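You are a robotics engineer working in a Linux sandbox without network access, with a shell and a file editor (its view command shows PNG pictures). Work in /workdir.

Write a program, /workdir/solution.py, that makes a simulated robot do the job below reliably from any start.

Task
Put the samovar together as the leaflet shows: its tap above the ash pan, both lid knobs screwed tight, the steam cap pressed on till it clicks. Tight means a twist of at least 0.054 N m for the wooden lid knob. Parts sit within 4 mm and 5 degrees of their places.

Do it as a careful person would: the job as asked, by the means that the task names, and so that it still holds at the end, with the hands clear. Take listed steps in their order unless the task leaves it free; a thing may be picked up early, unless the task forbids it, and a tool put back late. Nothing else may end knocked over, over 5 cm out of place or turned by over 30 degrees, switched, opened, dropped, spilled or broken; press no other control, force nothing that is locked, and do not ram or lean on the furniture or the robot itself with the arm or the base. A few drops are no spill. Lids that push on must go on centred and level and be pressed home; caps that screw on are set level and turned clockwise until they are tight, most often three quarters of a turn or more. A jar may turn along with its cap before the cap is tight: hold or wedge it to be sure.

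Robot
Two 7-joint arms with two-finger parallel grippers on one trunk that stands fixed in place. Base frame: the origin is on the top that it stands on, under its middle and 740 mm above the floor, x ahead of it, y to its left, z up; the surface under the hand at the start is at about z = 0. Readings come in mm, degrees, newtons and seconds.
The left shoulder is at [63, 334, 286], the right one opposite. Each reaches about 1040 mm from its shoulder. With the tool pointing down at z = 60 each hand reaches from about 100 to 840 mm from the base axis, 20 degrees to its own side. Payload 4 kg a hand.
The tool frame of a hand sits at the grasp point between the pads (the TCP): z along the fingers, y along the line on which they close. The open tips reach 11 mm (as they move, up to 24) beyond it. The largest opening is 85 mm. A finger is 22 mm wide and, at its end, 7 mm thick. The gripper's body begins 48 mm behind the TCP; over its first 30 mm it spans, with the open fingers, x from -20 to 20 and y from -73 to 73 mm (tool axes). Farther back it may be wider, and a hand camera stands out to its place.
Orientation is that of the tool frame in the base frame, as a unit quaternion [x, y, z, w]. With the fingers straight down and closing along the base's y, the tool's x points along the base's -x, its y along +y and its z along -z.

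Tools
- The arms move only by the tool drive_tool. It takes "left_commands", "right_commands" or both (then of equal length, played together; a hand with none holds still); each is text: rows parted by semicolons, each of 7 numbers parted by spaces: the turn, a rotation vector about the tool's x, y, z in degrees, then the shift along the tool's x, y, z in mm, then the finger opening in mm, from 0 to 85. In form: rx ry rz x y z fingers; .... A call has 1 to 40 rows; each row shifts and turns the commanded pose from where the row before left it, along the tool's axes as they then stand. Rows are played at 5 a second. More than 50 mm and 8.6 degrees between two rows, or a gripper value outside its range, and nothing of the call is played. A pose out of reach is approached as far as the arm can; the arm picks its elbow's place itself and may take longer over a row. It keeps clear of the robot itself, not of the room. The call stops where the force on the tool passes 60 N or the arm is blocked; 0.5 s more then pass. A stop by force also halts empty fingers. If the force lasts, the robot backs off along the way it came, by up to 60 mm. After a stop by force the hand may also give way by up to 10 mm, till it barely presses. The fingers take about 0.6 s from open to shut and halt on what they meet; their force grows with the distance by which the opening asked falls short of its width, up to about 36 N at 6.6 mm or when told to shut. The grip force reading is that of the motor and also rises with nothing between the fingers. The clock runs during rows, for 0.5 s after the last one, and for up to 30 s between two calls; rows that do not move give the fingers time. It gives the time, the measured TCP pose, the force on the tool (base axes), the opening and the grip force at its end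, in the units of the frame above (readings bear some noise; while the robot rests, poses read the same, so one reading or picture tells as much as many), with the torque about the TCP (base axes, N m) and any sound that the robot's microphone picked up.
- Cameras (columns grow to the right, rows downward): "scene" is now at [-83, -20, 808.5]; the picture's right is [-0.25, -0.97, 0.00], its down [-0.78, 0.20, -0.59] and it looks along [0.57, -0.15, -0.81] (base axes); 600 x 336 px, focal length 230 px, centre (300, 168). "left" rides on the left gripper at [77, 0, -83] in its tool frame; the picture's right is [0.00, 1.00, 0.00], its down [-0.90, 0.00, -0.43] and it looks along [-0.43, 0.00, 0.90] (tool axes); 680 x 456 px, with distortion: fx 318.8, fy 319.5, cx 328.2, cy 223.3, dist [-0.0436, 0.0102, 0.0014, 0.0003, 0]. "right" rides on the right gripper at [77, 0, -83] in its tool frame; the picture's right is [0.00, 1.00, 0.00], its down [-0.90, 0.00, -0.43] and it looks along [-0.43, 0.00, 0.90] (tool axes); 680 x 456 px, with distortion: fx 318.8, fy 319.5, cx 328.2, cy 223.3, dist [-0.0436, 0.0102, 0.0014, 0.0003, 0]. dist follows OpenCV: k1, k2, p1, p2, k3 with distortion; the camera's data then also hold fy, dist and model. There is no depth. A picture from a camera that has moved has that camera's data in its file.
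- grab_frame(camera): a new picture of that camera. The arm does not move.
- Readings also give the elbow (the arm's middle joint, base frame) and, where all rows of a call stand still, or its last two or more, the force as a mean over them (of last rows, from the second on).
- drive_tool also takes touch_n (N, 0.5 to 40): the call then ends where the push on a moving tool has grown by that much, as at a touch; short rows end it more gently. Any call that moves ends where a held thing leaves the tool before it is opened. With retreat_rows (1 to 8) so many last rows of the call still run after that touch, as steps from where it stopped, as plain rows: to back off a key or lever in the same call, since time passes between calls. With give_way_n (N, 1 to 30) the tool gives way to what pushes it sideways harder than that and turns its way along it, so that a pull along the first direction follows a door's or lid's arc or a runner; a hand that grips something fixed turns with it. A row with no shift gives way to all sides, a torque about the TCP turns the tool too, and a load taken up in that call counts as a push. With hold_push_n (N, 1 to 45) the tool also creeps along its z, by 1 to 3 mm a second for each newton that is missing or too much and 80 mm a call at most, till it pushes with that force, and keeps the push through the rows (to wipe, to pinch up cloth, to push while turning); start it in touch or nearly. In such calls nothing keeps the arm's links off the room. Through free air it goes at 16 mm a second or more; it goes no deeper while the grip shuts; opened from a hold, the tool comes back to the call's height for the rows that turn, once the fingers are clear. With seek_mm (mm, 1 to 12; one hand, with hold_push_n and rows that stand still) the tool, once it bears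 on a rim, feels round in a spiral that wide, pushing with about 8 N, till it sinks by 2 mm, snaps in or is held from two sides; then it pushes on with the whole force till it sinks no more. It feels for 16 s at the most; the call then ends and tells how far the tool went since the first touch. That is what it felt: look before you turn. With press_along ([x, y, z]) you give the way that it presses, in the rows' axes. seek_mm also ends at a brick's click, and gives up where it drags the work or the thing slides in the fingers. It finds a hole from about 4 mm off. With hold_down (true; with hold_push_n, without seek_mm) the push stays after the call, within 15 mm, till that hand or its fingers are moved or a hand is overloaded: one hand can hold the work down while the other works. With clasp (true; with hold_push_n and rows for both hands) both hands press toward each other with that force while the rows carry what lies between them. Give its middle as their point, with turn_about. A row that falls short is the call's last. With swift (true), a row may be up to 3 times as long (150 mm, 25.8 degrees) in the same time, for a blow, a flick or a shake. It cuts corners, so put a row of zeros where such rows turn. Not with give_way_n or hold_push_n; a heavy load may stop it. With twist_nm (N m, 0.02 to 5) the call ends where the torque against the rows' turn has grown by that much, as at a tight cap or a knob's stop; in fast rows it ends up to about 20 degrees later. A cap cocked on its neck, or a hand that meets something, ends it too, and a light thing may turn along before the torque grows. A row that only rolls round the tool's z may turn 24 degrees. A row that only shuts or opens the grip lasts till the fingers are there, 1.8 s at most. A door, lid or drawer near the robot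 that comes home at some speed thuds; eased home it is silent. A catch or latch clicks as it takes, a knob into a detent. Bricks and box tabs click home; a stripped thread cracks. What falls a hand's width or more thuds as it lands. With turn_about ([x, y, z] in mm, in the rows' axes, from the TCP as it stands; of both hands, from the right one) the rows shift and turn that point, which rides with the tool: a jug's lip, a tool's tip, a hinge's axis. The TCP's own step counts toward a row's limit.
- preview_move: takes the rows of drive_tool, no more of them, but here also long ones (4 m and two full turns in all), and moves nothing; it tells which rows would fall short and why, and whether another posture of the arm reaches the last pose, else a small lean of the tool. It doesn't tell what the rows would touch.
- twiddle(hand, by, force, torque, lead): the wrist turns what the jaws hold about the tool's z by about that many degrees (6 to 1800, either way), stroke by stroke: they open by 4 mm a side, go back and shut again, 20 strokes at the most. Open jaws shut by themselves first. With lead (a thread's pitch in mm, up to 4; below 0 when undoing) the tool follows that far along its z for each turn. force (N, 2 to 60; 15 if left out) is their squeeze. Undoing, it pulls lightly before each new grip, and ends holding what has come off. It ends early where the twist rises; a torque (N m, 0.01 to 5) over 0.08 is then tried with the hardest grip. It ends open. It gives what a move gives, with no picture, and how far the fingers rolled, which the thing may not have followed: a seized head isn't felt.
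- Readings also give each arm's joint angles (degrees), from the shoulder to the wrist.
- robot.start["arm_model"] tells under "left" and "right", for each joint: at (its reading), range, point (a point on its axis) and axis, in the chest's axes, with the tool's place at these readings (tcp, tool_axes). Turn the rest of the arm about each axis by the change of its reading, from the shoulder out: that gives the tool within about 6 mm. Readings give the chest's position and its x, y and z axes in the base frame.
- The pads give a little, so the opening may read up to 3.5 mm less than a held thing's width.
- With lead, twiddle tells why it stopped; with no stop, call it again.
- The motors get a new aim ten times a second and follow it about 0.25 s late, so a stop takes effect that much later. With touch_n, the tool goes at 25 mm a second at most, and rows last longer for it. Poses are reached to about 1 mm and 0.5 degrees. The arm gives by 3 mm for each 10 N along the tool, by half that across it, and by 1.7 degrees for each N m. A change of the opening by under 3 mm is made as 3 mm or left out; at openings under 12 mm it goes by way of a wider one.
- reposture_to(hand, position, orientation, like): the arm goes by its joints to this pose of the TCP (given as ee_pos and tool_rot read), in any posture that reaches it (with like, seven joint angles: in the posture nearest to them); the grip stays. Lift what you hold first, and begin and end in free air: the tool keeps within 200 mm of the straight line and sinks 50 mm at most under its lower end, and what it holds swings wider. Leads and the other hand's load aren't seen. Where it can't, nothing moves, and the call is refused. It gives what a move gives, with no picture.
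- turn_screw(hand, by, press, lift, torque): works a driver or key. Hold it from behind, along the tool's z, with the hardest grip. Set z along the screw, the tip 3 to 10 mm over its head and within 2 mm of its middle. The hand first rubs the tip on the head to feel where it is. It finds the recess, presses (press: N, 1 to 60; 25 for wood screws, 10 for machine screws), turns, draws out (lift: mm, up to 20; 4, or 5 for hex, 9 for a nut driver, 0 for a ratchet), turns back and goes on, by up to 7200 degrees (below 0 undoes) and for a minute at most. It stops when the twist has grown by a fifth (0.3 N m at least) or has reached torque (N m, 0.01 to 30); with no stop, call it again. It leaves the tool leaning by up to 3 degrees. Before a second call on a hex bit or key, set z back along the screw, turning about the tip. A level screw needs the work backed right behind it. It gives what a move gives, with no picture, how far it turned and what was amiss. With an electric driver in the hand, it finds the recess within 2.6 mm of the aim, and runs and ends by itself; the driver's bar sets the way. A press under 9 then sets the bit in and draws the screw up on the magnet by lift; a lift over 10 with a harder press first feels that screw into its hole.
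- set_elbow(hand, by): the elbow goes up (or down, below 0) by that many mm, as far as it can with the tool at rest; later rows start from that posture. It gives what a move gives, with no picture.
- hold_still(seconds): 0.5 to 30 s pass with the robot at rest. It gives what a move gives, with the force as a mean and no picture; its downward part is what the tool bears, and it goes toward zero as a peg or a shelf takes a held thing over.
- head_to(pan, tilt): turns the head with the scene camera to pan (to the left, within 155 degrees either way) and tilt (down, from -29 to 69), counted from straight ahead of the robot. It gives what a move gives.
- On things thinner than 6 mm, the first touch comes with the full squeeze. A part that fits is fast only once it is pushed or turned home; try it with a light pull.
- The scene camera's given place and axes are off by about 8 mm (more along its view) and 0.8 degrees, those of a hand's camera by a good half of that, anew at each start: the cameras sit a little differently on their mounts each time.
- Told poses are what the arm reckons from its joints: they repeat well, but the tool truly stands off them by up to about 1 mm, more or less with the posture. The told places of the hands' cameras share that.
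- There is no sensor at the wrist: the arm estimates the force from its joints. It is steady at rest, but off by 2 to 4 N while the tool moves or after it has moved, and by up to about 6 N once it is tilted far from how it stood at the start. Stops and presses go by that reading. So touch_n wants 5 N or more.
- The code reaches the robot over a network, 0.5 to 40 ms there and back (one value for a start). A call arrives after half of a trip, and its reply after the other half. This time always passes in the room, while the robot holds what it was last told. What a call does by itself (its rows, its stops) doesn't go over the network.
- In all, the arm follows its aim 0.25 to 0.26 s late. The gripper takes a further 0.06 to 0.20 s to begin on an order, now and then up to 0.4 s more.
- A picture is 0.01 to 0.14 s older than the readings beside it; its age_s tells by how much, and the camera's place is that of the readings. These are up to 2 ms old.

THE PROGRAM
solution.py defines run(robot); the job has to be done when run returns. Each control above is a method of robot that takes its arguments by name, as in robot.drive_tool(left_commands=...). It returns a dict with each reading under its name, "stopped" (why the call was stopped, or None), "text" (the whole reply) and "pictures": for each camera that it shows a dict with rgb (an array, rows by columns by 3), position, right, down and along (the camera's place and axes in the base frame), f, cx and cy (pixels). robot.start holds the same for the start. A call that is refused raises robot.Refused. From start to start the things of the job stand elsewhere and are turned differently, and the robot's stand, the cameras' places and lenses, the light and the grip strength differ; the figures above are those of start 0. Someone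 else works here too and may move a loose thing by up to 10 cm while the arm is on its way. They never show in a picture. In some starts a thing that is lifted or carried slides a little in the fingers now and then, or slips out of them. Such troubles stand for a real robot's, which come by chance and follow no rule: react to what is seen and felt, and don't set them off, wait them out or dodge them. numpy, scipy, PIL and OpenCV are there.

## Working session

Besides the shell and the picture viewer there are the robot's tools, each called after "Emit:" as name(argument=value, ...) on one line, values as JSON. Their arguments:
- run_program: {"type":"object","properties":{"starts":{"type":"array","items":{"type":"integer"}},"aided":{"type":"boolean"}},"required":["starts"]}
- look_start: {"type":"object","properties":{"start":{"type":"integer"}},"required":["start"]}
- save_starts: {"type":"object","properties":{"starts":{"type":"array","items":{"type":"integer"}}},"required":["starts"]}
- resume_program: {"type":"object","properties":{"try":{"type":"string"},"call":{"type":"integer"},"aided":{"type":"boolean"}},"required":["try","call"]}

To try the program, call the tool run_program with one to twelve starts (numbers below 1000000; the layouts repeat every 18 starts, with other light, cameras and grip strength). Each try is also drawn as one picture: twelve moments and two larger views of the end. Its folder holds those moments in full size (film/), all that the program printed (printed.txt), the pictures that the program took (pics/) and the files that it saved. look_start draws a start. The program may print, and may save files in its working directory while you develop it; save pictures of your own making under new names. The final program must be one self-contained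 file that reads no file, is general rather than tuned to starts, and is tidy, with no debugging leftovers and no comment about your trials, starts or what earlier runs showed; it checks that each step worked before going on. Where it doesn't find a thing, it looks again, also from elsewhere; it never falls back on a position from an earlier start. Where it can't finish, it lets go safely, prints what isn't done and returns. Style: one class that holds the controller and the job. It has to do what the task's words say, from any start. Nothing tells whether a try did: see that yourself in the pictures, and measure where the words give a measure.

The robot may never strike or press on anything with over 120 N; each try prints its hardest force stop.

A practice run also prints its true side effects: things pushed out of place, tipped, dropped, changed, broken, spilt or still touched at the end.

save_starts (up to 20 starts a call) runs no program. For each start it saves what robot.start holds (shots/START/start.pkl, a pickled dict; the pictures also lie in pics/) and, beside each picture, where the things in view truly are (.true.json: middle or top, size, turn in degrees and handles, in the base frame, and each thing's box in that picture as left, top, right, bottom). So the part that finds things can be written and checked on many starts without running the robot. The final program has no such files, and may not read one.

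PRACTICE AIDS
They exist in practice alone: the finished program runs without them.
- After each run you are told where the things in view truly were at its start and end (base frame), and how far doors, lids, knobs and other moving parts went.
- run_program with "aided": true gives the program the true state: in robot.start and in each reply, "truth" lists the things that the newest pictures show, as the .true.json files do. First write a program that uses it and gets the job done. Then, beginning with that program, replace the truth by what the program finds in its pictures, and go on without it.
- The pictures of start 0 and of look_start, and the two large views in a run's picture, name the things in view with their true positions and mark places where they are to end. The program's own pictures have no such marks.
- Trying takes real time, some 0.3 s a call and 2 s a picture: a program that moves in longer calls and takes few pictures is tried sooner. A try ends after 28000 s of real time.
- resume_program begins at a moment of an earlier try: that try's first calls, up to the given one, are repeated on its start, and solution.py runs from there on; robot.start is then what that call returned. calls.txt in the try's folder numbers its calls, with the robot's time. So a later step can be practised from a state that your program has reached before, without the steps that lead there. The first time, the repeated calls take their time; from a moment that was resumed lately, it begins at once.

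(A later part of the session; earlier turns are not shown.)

```bash
cd /workdir && wc -l src/*.py && ls && free -m && nproc
```

```text
   227 src/a_geom.py
   176 src/b_models.py
   202 src/c_vision.py
   160 src/c_wsearch.py
    99 src/d_arm.py
   109 src/e_steps.py
  1004 src/f_job.py
  1977 total
ad.py
ag.py
ba.py
base_dev.py
build.py
dat.py
dev.py
ed.py
el.py
fake.py
ff.sh
fin.py
kin0.py
l2.sh
leaf.py
lg.py
ln.sh
models_dev.py
models_init.py
mont.py
mounts.pkl
mv.py
off.py
ov.py
pics
pos.pkl
refine.py
rests.py
runs
sc.py
shots
sl.py
solution.py
src
src_016
src_017
src_018
src_024
src_027
start0
t1.py
t10.py
t11.py
t12.py
t13.py
t14.py
t15.py
t16.py
t17.py
t18.py
t19.py
t2.py
t20.py
t21.py
t22.py
t23.py
t24.py
t25.py
t3.py
t30.py
t31.py
t4.py
t5.py
t6.py
t7.py
t8.py
t9.py
tmp1.py
v1.py
v2.py
x1.py
x2.py
x3.py
x4.py
x5.py
x6.py
x7.py
x8.py
x9.py
xa.py
xb.py
yw.py
               total        used        free      shared  buff/cache   available
Mem:            3984         353        3390          13         470        3631
Swap:              0           0           0
2
```

```bash
cd /workdir && cat src/a_geom.py src/b_models.py
```

```text
"""Assemble the samovar: find each part by its 3-D edge model, carry it, seat it, check it."""
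import re
from collections import namedtuple
from contextlib import suppress
from functools import lru_cache, partial
from itertools import accumulate, combinations, islice, product
from types import SimpleNamespace as Record

import cv2
import numpy as np
from scipy.ndimage import binary_erosion
from scipy.spatial import cKDTree
from scipy.spatial.transform import Rotation

UP = np.array([0.0, 0.0, 1.0])


# ---------------------------------------------------------------- poses (4 x 4, mm and degrees)

def unit(v):
    return v / np.maximum(np.linalg.norm(v, axis=-1, keepdims=True), 1e-9)


def wrap(angle, period=360):
    return (angle + period / 2) % period - period / 2


def frame(at=(0, 0, 0), turn=(0, 0, 0)):
    """The pose at a point, turned by a rotation vector."""
    pose = np.eye(4)
    pose[:3, :3] = Rotation.from_rotvec(np.radians(turn)).as_matrix()
    pose[:3, 3] = at
    return pose


def upright(at, yaw):
    return frame(at, (0, 0, yaw))


def inverse(pose):
    return np.linalg.inv(pose)


def carry(pose, points):
    return np.asarray(points, float) @ pose[:3, :3].T + pose[:3, 3]


def turn_of(pose):
    return Rotation.from_matrix(pose[:3, :3]).as_rotvec(degrees=True)


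def yaw_of(pose):
    return np.degrees(np.arctan2(pose[1, 0] - pose[0, 1], pose[0, 0] + pose[1, 1]))


def tilt_of(pose):
    return np.degrees(np.arccos(np.clip(pose[2, 2], -1, 1)))


def moved(pose, shift=(0, 0, 0), turn=(0, 0, 0)):
    """The pose shifted along, and turned in place about, the axes of the outer frame."""
    out = frame(turn=turn) @ pose
    out[:3, 3] = pose[:3, 3] + shift
    return out


def raised(pose, height):
    return moved(pose, UP * height)


def turned_by(pose, yaw):
    """The pose turned about its own z."""
    return pose @ upright((0, 0, 0), yaw)


def distance(a, b):
    return np.linalg.norm((a - b)[:3, 3])


def bearing(start, end):
    return np.degrees(np.arctan2(end[1] - start[1], end[0] - start[0]))


def aimed(at, axis):
    """A pose at a point whose z runs along the axis."""
    axis = unit(np.asarray(axis, float))
    hinge = np.cross(UP, axis)
    angle = np.degrees(np.arctan2(np.linalg.norm(hinge), axis[2]))
    return frame(at, unit(hinge + [1e-7, 0, 0]) * angle)


# ---------------------------------------------------------------- shapes
# A shape lists samples of its edges (point, tangent, the normals of the two faces that meet there,
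# and how plainly the edge shows when it is no outline) and can tell which points lie inside it.

def spaced(a, b, step=2.0):
    count = max(1, int(round(np.linalg.norm(b - a) / step)))
    return a + (b - a) * ((np.arange(count) + 0.5) / count)[:, None]


def edge_rows(points, tangent, first, second, crease):
    rows = np.empty((len(points), 13))
    rows[:, 0:3], rows[:, 3:6], rows[:, 6:9], rows[:, 9:12], rows[:, 12] = points, tangent, first, second, crease
    return rows


def area_test(outline):
    """A test for points lying within a plane outline."""
    low = outline.min(0) - 1
    size = ((outline.max(0) + 1 - low) * 4).astype(int)
    mask = np.zeros(size[::-1] + 1, np.uint8)
    cv2.fillPoly(mask, [np.round((outline - low) * 4).astype(np.int32)], 1)
    return lambda u, v: mask[np.clip(np.round((v - low[1]) * 4), 0, size[1]).astype(int),
                             np.clip(np.round((u - low[0]) * 4), 0, size[0]).astype(int)] > 0


def placed(rows, inside, pose):
    rows = rows.copy()
    rows[:, :12] = (rows[:, :12].reshape(-1, 3) @ pose[:3, :3].T).reshape(-1, 12)
    rows[:, :3] += pose[:3, 3]
    back = inverse(pose)
    return Record(rows=rows, inside=lambda points: inside(carry(back, points)))


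def lathe(profile, at=(0, 0, 0), axis=UP, crease=0.3):
    """A turned shape; the profile is a closed line of (radius, height), up the outside and down the inside."""
    profile = np.array(profile, float)
    following = np.roll(profile, -1, axis=0)
    ways = unit(following - profile)
    count = 8 * int(np.clip(profile[:, 0].max() / 3, 3, 16))
    angles = np.arange(count) * 2 * np.pi / count

    def around(radial, height, offset=0.0):
        return np.c_[radial * np.cos(angles + offset), radial * np.sin(angles + offset), np.full(count, height)]

    rows, half = [], np.pi / count
    for start, end, way, before in zip(profile, following, ways, np.roll(ways, 1, axis=0)):
        normal, earlier = (way[1], -way[0]), (before[1], -before[0])
        if start[0] > 0:
            rows.append(edge_rows(around(*start), around(1, 0, np.pi / 2), around(*earlier), around(*normal),
                                  crease * (way @ before < 0.8)))
        if abs(way[1]) > 0.2 and start[0] + end[0] > 0:
            rows += [edge_rows(around(*point), around(*way), around(*normal, -half), around(*normal, half), 0)
                     for point in spaced(start, end)]
    within = area_test(profile)
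    return placed(np.vstack(rows), lambda p: within(np.hypot(p[:, 0], p[:, 1]), p[:, 2]), aimed(at, axis))


def prism(outline, low, high, pose=np.eye(4), crease=0.3):
    """An anticlockwise outline in x and y, drawn out from one height to another."""
    outline = np.array(outline, float)
    corners = np.c_[outline, np.zeros(len(outline))]
    following = np.roll(corners, -1, axis=0)
    normals = np.cross(unit(following - corners), UP)
    rows = []
    for start, end, normal, earlier in zip(corners, following, normals, np.roll(normals, 1, axis=0)):
        rows.append(edge_rows(spaced(start + UP * low, start + UP * high), UP, earlier, normal, crease))
        for height, face in ((low, -UP), (high, UP)):
            rows.append(edge_rows(spaced(start, end) + UP * height, unit(end - start), normal, face, crease))
    within = area_test(outline)
    return placed(np.vstack(rows), lambda p: within(p[:, 0], p[:, 1]) & (p[:, 2] >= low) & (p[:, 2] <= high), pose)


def block(xs, ys, zs, crease=0.3):
    (left, right), (front, back) = sorted(xs), sorted(ys)
    return prism([(left, front), (right, front), (right, back), (left, back)], *zs, crease=crease)


def marking(outline, pose):
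    """A figure drawn on a level face, which lies at the given pose."""
    corners = np.c_[outline, np.full(len(outline), 0.2)]
    rows = [edge_rows(spaced(a, b), unit(b - a), UP, UP, 0.9) for a, b in zip(corners, np.roll(corners, -1, axis=0))]
    return placed(np.vstack(rows), lambda points: np.zeros(len(points), bool), pose)


def rod(*knots):
    """A bent round bar through knots of (x, y, z, radius)."""
    knots, pieces = np.array(knots, float), []
    for a, b in zip(knots, knots[1:]):
        length = np.linalg.norm(b[:3] - a[:3])
        piece = lathe([(0, 0), (a[3], 0), (b[3], length), (0, length)], a[:3], b[:3] - a[:3], crease=0)
        piece.rows = piece.rows[np.abs(piece.rows[:, 3:6] @ unit(b[:3] - a[:3])) > 0.5]
        pieces.append(piece)
    return pieces


def thinned(points, spacing):
    cells = (points // spacing).astype(int) @ [1, 1000, 1000000]
    return points[np.unique(cells, return_index=True)[1]]


def solid(shapes):
    """Shapes joined into one body, with a grid of the millimetre cubes that it fills and points on its skin."""
    rows = np.vstack([shape.rows for shape in shapes])
    owner = np.repeat(np.arange(len(shapes)), [len(shape.rows) for shape in shapes])
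    beside = 0.7 * (rows[:, 6:9] - rows[:, 9:12])
    seam = np.any([(owner != number) & (shape.inside(rows[:, :3] + beside) | shape.inside(rows[:, :3] - beside))
                   for number, shape in enumerate(shapes)], axis=0)
    low = np.floor(rows[:, :3].min(0)) - 2
    filled = np.zeros((rows[:, :3].max(0) - low + 4).astype(int), bool)
    for shape in shapes:
        a = np.maximum((shape.rows[:, :3].min(0) - low - 1).astype(int), 1)
        b = np.minimum((shape.rows[:, :3].max(0) - low + 2).astype(int), np.array(filled.shape) - 1)
        for level in range(a[2], b[2]):
            cells = np.mgrid[a[0]:b[0], a[1]:b[1], level:level + 1].reshape(3, -1).T
            filled[a[0]:b[0], a[1]:b[1], level] |= shape.inside(cells + low + 0.5).reshape((b - a)[:2])
    skin = np.argwhere(filled & ~binary_erosion(filled)) + low + 0.5
    return Record(rows=rows, seam=seam, low=low, filled=filled, skin=thinned(skin, 3), rough=thinned(skin, 12))


def blocked(body, pose, points, eye):
    """Which of the points the body hides from the eye."""
    back = inverse(pose)
    start = carry(back, points) - body.low
    way = unit(carry(back, eye) - body.low - start) + 1e-9
    size = np.array(body.filled.shape)
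    a, b = -start / way, (size - start) / way
    enter = np.maximum(np.minimum(a, b).max(1), 0)
    leave = np.minimum(np.maximum(a, b).min(1), np.linalg.norm(points - eye, axis=1) - 25)
    hidden = leave > enter
    if hidden.any():
        steps = np.arange(0, (leave - enter)[hidden].max(), 1.0)
        along = np.minimum(enter[hidden, None] + steps, leave[hidden, None]).astype(np.float32)
        cells = [np.clip(start[hidden, i, None] + along * way[hidden, i, None], 0, size[i] - 1).astype(np.int16)
                 for i in range(3)]
        hidden[hidden] = body.filled[tuple(cells)].any(1)
    return hidden


# ---------------------------------------------------------------- the kit
# Each part stands on z = 0 of its own frame; in the finished samovar all frames are turned alike,
# with the tap and the ash pan's front towards -y and the teapot's spout towards -x.

BOARD = 8.0


def foot_shapes():
    ball = [(0, 0), (5, 0), (9, 5), (9, 10), (6, 14), (0, 14)]
    return [block((-61, 61), (-61, 61), (14, 20)), block((-42, 42), (-42, 42), (44, 48)),
            block((-30.5, 30.5), (30, 42), (20, 44), crease=0),
            lathe([(30, 48), (41, 48), (41, 80), (41.8, 81), (41.8, 82.3), (40.5, 83.6), (38.7, 83.6), (37.4, 82.3),
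                   (37.4, 62), (30, 62)]),
            *[block((side * 30.5, side * 42), (-42, 42), (20, 44)) for side in (-1, 1)],
            *[lathe(ball, (x, y, 0), crease=0) for x in (-51, 51) for y in (-51, 51)]]


def pan_shapes():
    handle = [(0, 0), (4, 0), (4, 6.5), (7.9, 10.4), (7.9, 18.3), (4, 21.4), (0, 21.4)]
    return [block((-29.2, 29.2), (-22.7, 46), (0, 22), crease=0.1), block((-34.6, 34.6), (-25.4, -22.7), (0, 25.4)),
            lathe(handle, (0, -25.4, 13), (0, -1, 0), crease=0)]


def grate_shapes():
    slot = [(12.1, -1.9), (30, -1.9), (30, 1.9), (12.1, 1.9)]
    return [lathe([(0, 0), (36.3, 0), (36.3, 4.6), (3.8, 4.6), (3.8, 11), (7, 14), (7, 25.7), (6, 26.7), (0, 26.7)]),
            *[marking(slot, upright((0, 0, 4.6), yaw)) for yaw in range(0, 360, 36)]]


def boiler_shapes():
    shapes = [lathe([(43, 0), (46, 0), (46, 16), (54, 25), (61.5, 40), (64.4, 60), (65, 80), (64, 100), (60.5, 125),
                     (57.5, 125), (61, 100), (62, 70), (58, 42), (46.5, 17), (24.5, 17), (24.5, 29.5), (22, 29.5),
                     (22, 12), (43, 12)]),
              lathe([(0, 24.5), (9.8, 24.5), (9.8, 50), (6.8, 50), (6.8, 28), (0, 28)], (0, -95, 0)),
              *rod((0, -57, 38.4, 4.9), (0, -86, 38.4, 4.9)),
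              *rod((0, -104, 36.7, 4), (0, -113.5, 34.8, 4), (0, -116.5, 29.5, 4), (0, -116.5, 12, 3.1))]
    for side in (-1, 1):
        grip = [(0, -15), (5, -15), (6, -9), (6, 9), (5, 15), (0, 15)]
        shapes.append(lathe(grip, (side * 88.7, 0, 105.3), (0, 1, 0), crease=0))
        for y in (-20.4, 20.4):
            shapes += rod((side * 60, y, 99, 2.1), (side * 84, y, 105.3, 2.1), (side * 88.7, 0.8 * y, 105.3, 2.1))
    return shapes


def plug_shapes():
    key = [(4.8, 28), (13.9, 38), (10, 47.7), (0, 54), (-10, 47.7), (-13.9, 38), (-4.8, 28)]
    return [lathe([(0, 0), (5.9, 0), (5.9, 21.3), (8.4, 21.3), (8.4, 24), (4.1, 24), (4.1, 28), (0, 28)]),
            prism(key, -2.6, 2.6, frame(turn=(90, 0, 0)))]


def lid_shapes():
    return [lathe([(54, 0), (56.5, 0), (56.5, 6), (61.3, 6), (61.3, 9.1), (57, 12.5), (24.8, 12.5), (24.8, 18.6),
                   (21.7, 18.6), (21.7, 9), (54, 9)]),
            lathe([(0, 12), (4.7, 12), (4.7, 19), (0, 19)], (0, 44, 0)),
            *[lathe([(0, 12), (2.6, 12), (2.6, 21), (0, 21)], (x, 0, 0)) for x in (-47, 47)]]


def teapot_shapes():
    return [lathe([(0, 0), (32, 0), (32, 7), (38, 15), (42.5, 25), (44.3, 35), (43.5, 45), (40.2, 51), (36.2, 56),
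                   (28, 62.5), (26.5, 65.6), (24.3, 65.6), (24.3, 62), (39, 45), (39, 22), (27, 5), (0, 5)],
                  crease=0.15),
            *rod((36, 0, 52, 4), (61, 0, 54.4, 4), (69, 0, 47.2, 4), (68.7, 0, 32.5, 4), (62.8, 0, 25.3, 4),
                 (40, 0, 21.2, 4)),
            *rod((-41, 0, 26, 7.5), (-56.5, 0, 29.9, 6), (-60.4, 0, 40, 5.2), (-63.5, 0, 51.2, 4.4),
                 (-72.8, 0, 60.2, 3.8))]


def turned(*profile, crease=0.3):
    return lambda: [lathe(profile, crease=crease)]


SHAPES = {
    'foot': foot_shapes, 'ash pan': pan_shapes, 'grate': grate_shapes, 'boiler': boiler_shapes, 'tap plug': plug_shapes,
    'lid': lid_shapes, 'teapot': teapot_shapes,
    'flue pipe': turned((18.4, 0), (20.9, 0), (20.9, 13), (26, 13), (26, 17), (20.9, 17), (20.9, 149.8),
                        (18.4, 149.8)),
    'steam cap': turned((0, 0), (7.9, 0), (7.9, 13.2), (3.3, 17.3), (0, 17.3), crease=0),
    'knob': turned((0, 0), (7.2, 0), (10.4, 10), (10.4, 21.5), (6.8, 25.6), (0, 25.6), crease=0),
    'crown': turned((22, 0), (24.6, 0), (24.6, 14.4), (38.3, 31), (38.3, 40.7), (35.7, 40.7), (35.7, 33.7),
                    (27, 33.7), (18.5, 14), (22, 14)),
    'strainer': turned((0, 0), (18.5, 0), (21, 3.7), (22.8, 31.7), (26.9, 31.7), (26.9, 40.6), (20.8, 40.6),
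                       (18, 3), (0, 3)),
    'teapot lid': turned((0, 0), (18.5, 0), (18.5, 6.3), (26, 6.3), (26, 7.6), (18.8, 12.4), (4.5, 16.5), (4.5, 18.5),
                         (6.7, 21), (6.7, 26.8), (3.8, 29.5), (0, 29.5), crease=0),
}

# How a part can come to rest when it falls over: its spin about its axis and the tilt of that axis.
Rest = namedtuple('Rest', 'spin tilt')
STANDS = Rest(0, 0)
FALLEN = {'ash pan': [(-90, 90), (-3, 90), (183, 90), (-90, 177)], 'grate': [(0, 144)],
          'boiler': [(24, 66), (156, 66), (-33, 69), (-147, 69), (-51, 82), (-129, 82), (54, 112), (126, 112)],
          'tap plug': [(0, 78), (90, 100)], 'flue pipe': [(0, 92)], 'steam cap': [(0, 90), (0, 141)],
          'knob': [(0, 90), (0, 57), (0, 124)], 'crown': [(0, 66), (0, 180)], 'strainer': [(0, 78), (0, 180)],
          'teapot': [(spin, 67) for spin in (57, -57, 129, -129)], 'teapot lid': [(0, 135)]}
# Tilts from which a part, when let go, tips on to its base or its side by itself.
TIPPING = {'grate': (40, 60), 'teapot lid': (40, 60), 'crown': (85,)}


def finger_reach(opening):
    """How far the finger tips stand beyond the TCP."""
    return 24 - 57.2 + np.sqrt(57.2 ** 2 - (opening / 2 - 6) ** 2)


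def finger_tips(opening):
    """The outer corners of the fingers' ends, in the tool frame."""
    return list(product((-11, 11), (-opening / 2 - 7, opening / 2 + 7), [finger_reach(opening)]))


def hand_shapes(opening):
    """The gripper with its camera, in the tool frame."""
    side_on = frame(turn=np.ones(3) * 120 / np.sqrt(3))
    tip, pad = finger_reach(opening), opening / 2
    knuckle = (62 + 0.07 * opening, -68 - 0.28 * opening)

    def link(a, b, half_width):
        a, b = np.array(a), np.array(b)
        along = 7 * unit(b - a)
        across = along[::-1] * [-1, 1]
        corners = [a - along - across, b + along - across, b + along + across, a - along + across]
        return prism(corners, -half_width, half_width, side_on)

    shapes = [prism([(-43, -80), (43, -80), (22, -48), (-22, -48)], -20, 20, side_on),
              lathe([(0, -160), (43, -160), (43, -90), (25, -80), (0, -80)]),
              block((-56, -35), (-22, 22), (-128, -80)), block((40, 84), (-15, 15), (-128, -104)),
              prism([(-45, -30), (45, -30), (45, -3), (-45, -3)], -18, 18,
                    frame((77, 0, -83), (0, -25.5, 0)) @ side_on)]
    for side in (-1, 1):
        shapes += [block((-11, 11), (side * pad, side * (pad + 7)), (tip - 38, tip)),
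                   block((-8.5, 8.5), (side * (pad + 7), side * (pad + 13.5)), (tip - 45, tip - 6)),
                   link((side * (pad + 9), tip - 46), (side * (pad + 26), tip - 52), 13.5),
                   link((side * 13, -84), (side * (pad + 9), tip - 47), 19),
                   link((side * (pad + 26), tip - 52), (side * knuckle[0], knuckle[1]), 13.5)]
    return shapes


@lru_cache(maxsize=None)
def body_of(kind):
    return solid(SHAPES[kind]())


@lru_cache(maxsize=None)
def marks_of(kind):
    """What tells a round part's yaw: all of it but its turned main shape; None if it has no such marks."""
    return solid(SHAPES[kind]()[1:]) if kind in ('grate', 'boiler', 'lid', 'teapot') else None


@lru_cache(maxsize=None)
def resting(kind, rest):
    """The pose in which a part stands, or lies tipped towards +x, on z = 0 at the origin."""
    if rest == STANDS:
        return np.eye(4)
    pose = turned_by(frame(turn=(0, rest.tilt, 0)), rest.spin)
    points = carry(pose, body_of(kind).rows[:, :3])
    low, high = points.min(0), points.max(0)
    return moved(pose, -np.r_[(low + high)[:2] / 2, low[2]])


def rests_of(kind):
    return [STANDS, *[Rest(*angles) for angles in FALLEN.get(kind, [])]]


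def rest_at(kind, pose):
    """The way of resting that a pose is nearest to."""
    return max(rests_of(kind), key=lambda rest: resting(kind, rest)[2, :3] @ pose[2, :3])


def floor_under(kind, pose):
    """The level of the table or board on which a part rests, or over which it is."""
    return min(carry(pose, body_of(kind).rows[:, :3])[:, 2].min(), BOARD)


@lru_cache(maxsize=12)
def hand_body(opening):
    return solid(hand_shapes(opening))
```

```bash
cd /workdir && cat src/c_vision.py src/c_wsearch.py
```

```text
# ---------------------------------------------------------------- pictures

# How freely a pose is fitted, in mm along and degrees about x, y and z.
MOUNT_LEEWAY = np.array([4, 4, 5, 0.6, 0.6, 0.6])
STANDING = np.array([5, 5, 1, 0, 0, 5])
ON_ITS_LEVEL = np.array([5, 5, 0.3, 0, 0, 5])
ASKEW = np.array([4, 4, 3, 8, 8, 5])
SEATED = np.array([3, 3, 1, 1.5, 1.5, 4])
LOOSELY_SEATED = np.array([3, 3, 3, 4.5, 4.5, 4])
SLIDING = np.array([0.5, 0.3, 2, 1, 3, 0.7])
FINE = (2, 1.5, 1, 1, 0.8)
FIXED_POINT = 128


def make_view(picture, mount=np.eye(4)):
    """A picture with its lens, its camera's pose and its smoothed colours, with more contrast in the dark."""
    told = np.eye(4)
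    u, _, vt = np.linalg.svd(np.array([picture['right'], picture['down'], picture['along']]).T)
    told[:3, :3], told[:3, 3] = u @ vt, picture['position']
    rgb = np.ascontiguousarray(picture['rgb'])
    lab = cv2.cvtColor(cv2.GaussianBlur(rgb.astype(np.float32) / 255, (0, 0), 0.8), cv2.COLOR_RGB2Lab)
    dark = np.exp(-lab[..., :1] / 20)
    lab = np.dstack([lab[..., :1] + 30 * (1 - dark), lab[..., 1:] * (1.5 + 2.25 * dark)]) * FIXED_POINT
    return Record(rgb=rgb, lab=lab.astype(np.int16), told=told, pose=told @ mount, screens=[], free=None,
                  focal=np.array([picture['f'], picture.get('fy', picture['f'])]),
                  centre=np.array([picture['cx'], picture['cy']]), size=np.array(rgb.shape[1::-1]),
                  dist=np.array(picture.get('dist', np.zeros(5)), float))


def project(view, points):
    local = (points - view.pose[:3, 3]) @ view.pose[:3, :3]
    depth = np.maximum(local[..., 2], 1e-3)
    x, y = np.clip(local[..., 0] / depth, -2, 2), np.clip(local[..., 1] / depth, -2, 2)
    k1, k2, p1, p2, _ = view.dist
    r2 = x * x + y * y
    grow = 1 + r2 * (k1 + k2 * r2)
    bent = [x * grow + 2 * p1 * x * y + p2 * (r2 + 2 * x * x), y * grow + 2 * p2 * x * y + p1 * (r2 + 2 * y * y)]
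    return np.stack(bent, -1) * view.focal + view.centre


def in_picture(view, pixels, margin=4):
    return ((pixels > margin) & (pixels < view.size - 1 - margin)).all(-1)


def sample(image, pixels):
    grid = pixels.astype(np.float32).reshape(len(pixels), -1, 2)
    values = cv2.remap(image, grid, None, cv2.INTER_LINEAR, borderMode=cv2.BORDER_REPLICATE)
    return values.reshape(pixels.shape[:-1] + image.shape[2:]) / np.float32(FIXED_POINT)


def shown_edges(view, body, pose, others=()):
    """Indices and weights of the body's edge samples that the view shows, about 3 pixels apart."""
    rows, eye = body.rows, view.pose[:3, 3]
    sight = carry(inverse(pose), eye) - rows[:, :3]
    first, second = (sight * rows[:, 6:9]).sum(1) > 0, (sight * rows[:, 9:12]).sum(1) > 0
    weight = np.where(first != second, 1.0, rows[:, 12] * first) * ~body.seam
    index = np.flatnonzero(weight)
    pixels = project(view, carry(pose, rows[index, :3]))
    index = index[in_picture(view, pixels)]
    clear = carry(pose, rows[index, :3] + 1.3 * unit(rows[index, 6:9] + rows[index, 9:12]))
    for other, place in [*view.screens, (body, pose), *others]:
        if len(index):
            keep = ~blocked(other, place, clear, eye)
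            index, clear = index[keep], clear[keep]
    index = index[np.argsort(-weight[index], kind='stable')]
    cells = (project(view, carry(pose, rows[index, :3])) // 2.5).astype(int) @ [1, 1000]
    index = index[np.unique(cells, return_index=True)[1]]
    return index, weight[index]


def edge_pixels(view, rows, pose):
    """Edge samples as points in the room, as pixels, and as normals in the picture."""
    turn = np.swapaxes(pose[..., :3, :3], -1, -2)
    points = rows[:, :3] @ turn + pose[..., None, :3, 3]
    pixels = project(view, points)
    tangent = unit(project(view, points + 0.1 * rows[:, 3:6] @ turn) - pixels)
    return points, pixels, tangent[..., ::-1] * [1, -1]


def edge_strength(view, pixels, normals):
    """How strongly the picture changes across, rather than along, the given edges."""
    across, along = (np.linalg.norm(sample(view.lab, pixels + way) - sample(view.lab, pixels - way), axis=-1) / 2
                     for way in (normals, normals[..., ::-1] * [1, -1]))
    return np.maximum(across - along, 0)


def match_edges(view, pixels, normals, scale):
    """For each edge sample, the offset along its normal to the likeliest edge in the picture, and its worth."""
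    offsets = np.arange(-np.ceil(2.5 * scale + 1), np.ceil(2.5 * scale + 1) + 0.1, 0.5)
    strength = edge_strength(view, pixels[:, None] + offsets[:, None] * normals[:, None], normals[:, None])
    left, middle, right = strength[:, :-2], strength[:, 1:-1], strength[:, 2:]
    worth = middle ** 2 / (middle ** 2 + 9) * ((middle >= left) & (middle > right))
    best = (worth * middle ** 0.3 * np.exp(-0.5 * (offsets[1:-1] / (1.3 * scale)) ** 2)).argmax(1)
    at = np.arange(len(best)), best
    fine = 0.25 * (left[at] - right[at]) / np.minimum(left[at] - 2 * middle[at] + right[at], -1e-6)
    return offsets[1:-1][best] + np.clip(fine, -0.25, 0.25), worth[at]


def sweep_edges(view, pixels, normals, weight, reach):
    """Like match_edges, but for the one shift of all samples together that puts most of them on edges."""
    line = np.linspace(-reach, reach, 25)
    shifts, stride = np.stack(np.meshgrid(line, line), -1).reshape(-1, 2), len(pixels) // 120 + 1
    strength = edge_strength(view, pixels[::stride] + shifts[:, None], normals[::stride])
    scores = strength / (strength + 5) @ weight[::stride] / weight[::stride].sum()
    return normals @ shifts[scores.argmax()], np.full(len(pixels), scores.max() - np.median(scores))


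def pixel_slopes(view, points, normals):
    """How far each point's pixel moves along its normal for a millimetre along each base axis."""
    pixels = project(view, points)
    return np.stack([((project(view, points + step) - pixels) * normals).sum(1) for step in np.eye(3) * 0.1], 1) * 10


def track(body, pose, leeway, pivot=None):
    """A body whose pose may be fitted; the leeway is in mm and degrees along and about the pivot's axes."""
    return Record(body=body, first=pose, pose=pose, leeway=np.maximum(leeway, 1e-3), change=np.zeros(6),
                  pivot=frame(pose[:3, 3]) if pivot is None else pivot, score=0.0, seen=0.0)


def fit(tracks, views, others=(), scales=(4, 3, 2, 1.5, 1, 1, 0.8), mount=None):
    """Move the tracks, and the camera's mount if one is given, until their edges lie on those in the views."""
    count = 6 * len(tracks) + 6
    stiffness = np.concatenate([t.leeway for t in tracks] + [MOUNT_LEEWAY if mount else np.full(6, 1e-3)]) ** -2.0
    shown = {}
    for turn, scale in enumerate(scales):
        change = np.concatenate([t.change for t in tracks] + [mount.change if mount else np.zeros(6)])
        normal, pull = np.diag(stiffness), -stiffness * change
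        for number, thing in enumerate(tracks):
            slots = np.r_[6 * number:6 * number + 6, count - 6:count]
            around = [*others, *[(t.body, t.pose) for t in tracks if t is not thing]]
            found = thing.seen = 0.0
            for place, view in enumerate(views):
                if turn % 3 == 0:
                    shown[number, place] = shown_edges(view, thing.body, thing.pose, around)
                index, weight = shown[number, place]
                if len(index) < 8:
                    continue
                points, pixels, normals = edge_pixels(view, thing.body.rows[index], thing.pose)
                if scale > 3:
                    offsets, worth = sweep_edges(view, pixels, normals, weight, scale)
                else:
                    offsets, worth = match_edges(view, pixels, normals, scale)
                slopes = pixel_slopes(view, points, normals)
                rates = np.c_[rates_about(thing.pivot, points, slopes), -rates_about(view.pose, points, slopes)]
                found += (weight * worth * np.exp(-0.5 * (offsets / 1.2) ** 2)).sum()
                thing.seen += weight.sum()
                doubt = 1 + (offsets / scale) ** 2 if scale <= 3 else 1 + 4 * np.mean(offsets ** 2) / scale ** 2
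                weight = weight * worth / (doubt ** 2 * min(scale, 1.5) ** 2 * (2 + weight.sum() / 100))
                normal[np.ix_(slots, slots)] += rates.T @ (rates * weight[:, None])
                pull[slots] += rates.T @ (weight * offsets)
            thing.score = found / max(thing.seen, 8)
        change = (change + np.linalg.solve(normal, pull)).reshape(-1, 6)
        for thing, own in zip(tracks, change):
            thing.change = own
            thing.pose = thing.pivot @ frame(own[:3], own[3:]) @ inverse(thing.pivot) @ thing.first
        if mount:
            mount.change = change[-1]
            for view in views:
                view.pose = view.told @ frame(mount.change[:3], mount.change[3:])
    return tracks[0]


def rates_about(pivot, points, slopes):
    """How far the pixels move for a shift along, and a turn about, each of the pivot's axes."""
    turning = np.radians(np.cross(points - pivot[:3, 3], slopes))
    return np.c_[slopes @ pivot[:3, :3], turning @ pivot[:3, :3]]


def likeliest(views, body, pose, spans, others=(), pivot=None):
    """The pose that puts most of the body's edges on edges in the views; spans give (reach, step) for each freedom."""
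    lines = [step * np.arange(-(reach // step), reach // step + 1) for reach, step in
             (spans.get(freedom, (0, 1)) for freedom in ('x', 'y', 'z', 'roll', 'pitch', 'yaw'))]
    changes = np.stack(np.meshgrid(*lines), -1).reshape(-1, 6)
    moves, pivot = np.tile(np.eye(4), (len(changes), 1, 1)), frame(pose[:3, 3]) if pivot is None else pivot
    moves[:, :3, 3], moves[:, :3, :3] = changes[:, :3], Rotation.from_rotvec(changes[:, 3:], degrees=True).as_matrix()
    poses, total = pivot @ moves @ inverse(pivot) @ pose, -1e-6 * np.abs(changes).sum(1)
    for view in views:
        index, weight = shown_edges(view, body, pose, others)
        if len(index) >= 8:
            stride = len(index) // 150 + 1
            strength = edge_strength(view, *edge_pixels(view, body.rows[index[::stride]], poses)[1:])
            total += strength ** 2 / (strength ** 2 + 9) @ weight[::stride] * stride
    return poses[total.argmax()]


def facing(views, kind, pose):
    """The pose turned so that a round part's marks lie where the views show them."""
    return likeliest(views, marks_of(kind), pose, dict(yaw=(180, 1.5)), pivot=pose) if marks_of(kind) else pose


def recess_contrast(view, foot):
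    """How much darker the foot's front looks just within the jambs than on them; None if the view does not show it."""
    patches = carry(foot, np.stack(np.meshgrid([-0.7, 0, 0.7], [-42], [32, 35, 38, 41]), -1).reshape(-1, 3)
                    + np.array([-34.5, -27.8, 27.8, 34.5])[:, None, None] * [1, 0, 0])
    eye, pixels = view.pose[:3, 3], project(view, patches)
    if (unit(patches[2, 4] - eye) @ foot[:3, 1] < 0.35 or not in_picture(view, pixels).all()
            or any(blocked(*screen, patches[:, 4], eye).any() for screen in view.screens)):
        return None
    light = np.log(sample(view.rgb, pixels).mean((1, 2)) * FIXED_POINT + 12)
    return min(light[0] - light[1], light[3] - light[2])


# ---------------------------------------------------------------- searching the table

LEAFLET_HEIGHT = 280
YAWS = {'foot': range(0, 90, 5), 'ash pan': range(0, 360, 10), 'boiler': range(0, 360, 8), 'teapot': range(0, 360, 8),
        'tap plug': range(0, 180, 20)}


@lru_cache(maxsize=None)
def outline_of(kind, rest):
    """Samples of the level edges that a part shows from above, as rows of point and tangent."""
    body, pose = body_of(kind), resting(kind, rest)
    above = make_view(dict(rgb=np.zeros((400, 400, 3), np.uint8), right=(1, 0, 0), down=(0, -1, 0), along=(0, 0, -1),
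                           position=(0, 0, 900), f=900, cx=200, cy=200))
    index, weight = shown_edges(above, body, pose)
    rows = placed(body.rows[np.sort(index[weight == 1])], None, pose).rows
    rows = rows[np.abs(rows[:, 5]) < 0.5, :6]
    return rows[np.unique(np.linspace(0, len(rows) - 1, 70).astype(int))]


def free_pixels(view):
    """A mask of the pixels that the robot's hand leaves free."""
    mask = np.full(view.size[::-1], FIXED_POINT, np.uint8)
    for body, pose in view.screens:
        points = carry(pose, body.skin[::3])
        for pixel in project(view, points[carry(inverse(view.pose), points)[:, 2] > 25]):
            cv2.circle(mask, (int(pixel[0]), int(pixel[1])), 13, 0, -1)
    return mask


def area_under(views):
    """The lowest and highest corner of the part of the table that the views look down on."""
    eyes = np.array([view.pose[:2, 3] for view in views])
    return np.array([eyes.min(0) - 330, eyes.max(0) + 330])


def level_edges(views, area, height):
    """A level plane in 2 mm cells: how well (in per cent) the views show an edge there in each of 8 directions."""
    count = ((area[1] - area[0]) // 2).astype(int)
    sums = np.zeros((3, *count[::-1]), np.float32)
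    for view in views:
        below = view.pose[:2, 3] - area[0]
        low, high = (np.clip((below + side * 330) // 2, 0, count).astype(int) for side in (-1, 1))
        if (high - low).min() < 3:
            continue
        lines = [area[0, i] + 2.0 * np.arange(low[i], high[i]) for i in (0, 1)]
        grid = np.stack(np.meshgrid(*lines, [height]), -1)[:, :, 0].astype(np.float32)
        pixels = project(view, grid)
        nearness = np.maximum(1 - ((grid[..., :2] - area[0] - below) ** 2).sum(-1) / 330 ** 2, 0)
        weight = sample(view.free, pixels) * in_picture(view, pixels) * nearness
        lab = sample(view.lab, pixels)
        dx, dy = cv2.Sobel(lab, -1, 1, 0, scale=1 / 8), cv2.Sobel(lab, -1, 0, 1, scale=1 / 8)
        xx, xy, yy = (np.einsum('ijk,ijk->ij', a, b) for a, b in ((dx, dx), (dx, dy), (dy, dy)))
        sums[:, low[1]:high[1], low[0]:high[0]] += [(yy - xx) * weight / (xx + yy + 30),
                                                    -2 * xy * weight / (xx + yy + 30), weight]
    even, odd = sums[:2] / (sums[2] + 0.6)
    return [(100 * np.maximum(np.cos(angle) * even + np.sin(angle) * odd, -0.3)).astype(np.int8)
            for angle in np.arange(8, dtype=np.float32) * np.pi / 4]


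def outline_map(level, kind, floor, rest=STANDS):
    """For each cell, how well the kind's outline matches the levels when it rests there, and at which yaw."""
    outline = outline_of(kind, rest)
    heights = np.round((outline[:, 2] + floor) / 4) * 4
    depth, width = level(heights[0])[0].shape
    best, best_yaw = np.zeros((2, depth, width), np.int16)
    rim = 64
    for yaw in YAWS.get(kind, [0]) if rest == STANDS else range(0, 360, min(10, int(310 / np.ptp(outline[:, 0])))):
        rows = carry(upright((0, 0, 0), yaw), outline.reshape(-1, 2, 3))
        places = np.round(rows[:, 0, :2] / 2).astype(int) + rim
        ways = np.round(np.arctan2(rows[:, 1, 1], rows[:, 1, 0]) * 8 / np.pi).astype(int) % 8
        match = np.zeros((depth, width), np.int16)
        for (x, y), way, height in zip(places, ways, heights):
            match[rim:-rim, rim:-rim] += level(height)[way][y:y + depth - 2 * rim, x:x + width - 2 * rim]
        best_yaw[match > best] = yaw
        best = np.maximum(best, match)
    return best / np.float32(100 * len(heights)), best_yaw


def peaks(score, yaw, area, floor, count):
    """Upright poses at the highest peaks of a map."""
    score = score.copy()
    for _ in range(count):
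        row, column = np.unravel_index(score.argmax(), score.shape)
        yield upright((*(area[0] + 2 * np.array([column, row])), floor), yaw[row, column]), score[row, column]
        cv2.circle(score, (int(column), int(row)), 9, -1, -1)


def settle(views, kind, rest, spot, others):
    """Fit a part to the views that rests near a spot and on its level."""
    lying = resting(kind, rest)
    for scales in ((3, 2, 1.5), (1.5, 1, 1)):
        found = fit([track(body_of(kind), spot @ lying, ON_ITS_LEVEL, spot)], views, others, scales)
        moved_to = found.pose @ inverse(lying)
        spot = upright((*moved_to[:2, 3], spot[2, 3]), yaw_of(moved_to))
        found.pose, spot = spot @ lying, facing(views, kind, spot)
    return found


def middle_of(part):
    """The spot on which a part rests."""
    return (part.pose @ inverse(resting(part.kind, rest_at(part.kind, part.pose))))[:2, 3]


def misses_at(part, pose):
    """How often the part was vainly sought at a place."""
    return sum(np.linalg.norm(pose[:2, 3] - decoy) < 12 for decoy in part.decoys)


def rough_place(views, kind):
    """Where a large round part stands, from views whose camera may be off by a centimetre."""
    total, area, slack = 0, area_under(views), cv2.getStructuringElement(cv2.MORPH_ELLIPSE, (11, 11))
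    for view in views:
        score, yaw = outline_map(lru_cache(maxsize=None)(partial(level_edges, [view], area)), kind, BOARD)
        total = total + cv2.GaussianBlur(cv2.dilate(score, slack), (0, 0), 2) ** 3
    return next(peaks(total, yaw, area, BOARD, 1))[0]


def feature_points(views):
    """Points in the room at which printed or patterned marks show in two views."""
    finder, found = cv2.SIFT_create(1200), []
    for view in views:
        marks, looks = finder.detectAndCompute(view.rgb, view.free)
        if len(marks) > 1:
            lens = np.array([[view.focal[0], 0, view.centre[0]], [0, view.focal[1], view.centre[1]], [0, 0, 1]])
            flat = cv2.undistortPoints(cv2.KeyPoint_convert(marks)[:, None], lens, view.dist)[:, 0]
            found.append((view.pose[:3, 3], unit(np.c_[flat, np.ones(len(flat))] @ view.pose[:3, :3].T), looks))
    points = [np.zeros((0, 3))]
    for (eye, rays, looks), (other_eye, other_rays, other_looks) in combinations(found, 2):
        pairs = np.array([(a.queryIdx, a.trainIdx) for a, b in cv2.BFMatcher().knnMatch(looks, other_looks, 2)
                          if a.distance < 0.75 * b.distance], int).reshape(-1, 2)
        first, second = rays[pairs[:, 0]], other_rays[pairs[:, 1]]
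        normal = np.cross(first, second)
        reach = (np.cross(other_eye - eye, second) * normal).sum(1) / np.maximum((normal ** 2).sum(1), 1e-9)
        sound = (np.abs(unit(normal) @ (other_eye - eye)) < 1.5) & (np.linalg.norm(normal, axis=1) > 0.08)
        points.append((eye + reach[:, None] * first)[sound & (reach > 120)])
    return np.vstack(points)


def leaflet_face(views):
    """Points all over the standing leaflet's face: the steep plane that bears the most marks."""
    points = feature_points(views)
    points = thinned(points[(points[:, 2] > 25) & (points[:, 2] < LEAFLET_HEIGHT)], 6)
    if len(points) < 30:
        return np.zeros((0, 3))
    a, b, c = points[np.random.default_rng(0).integers(len(points), size=(3, 400))]
    normals = unit(np.cross(b - a, c - a))
    near = np.abs(((points - a[:, None]) * normals[:, None]).sum(2)) < 4
    steep = np.linalg.norm(normals[:, :2], axis=1) > 0.6
    points = points[near[(near.sum(1) * steep).argmax()]]
    middle = points.mean(0)
    normal = np.linalg.svd(points - middle, full_matrices=False)[2][2]
    across = unit(np.cross(UP, normal))
    slope = np.cross(normal, across)
    if len(points) < 30 or slope[2] < 0.6:
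        return np.zeros((0, 3))
    left, right = np.percentile((points - middle) @ across, [2, 98])
    return np.array([middle + across * side + slope * (height - middle[2]) / slope[2]
                     for side in np.arange(left - 50, right + 60, 10) for height in range(0, LEAFLET_HEIGHT, 10)])
```

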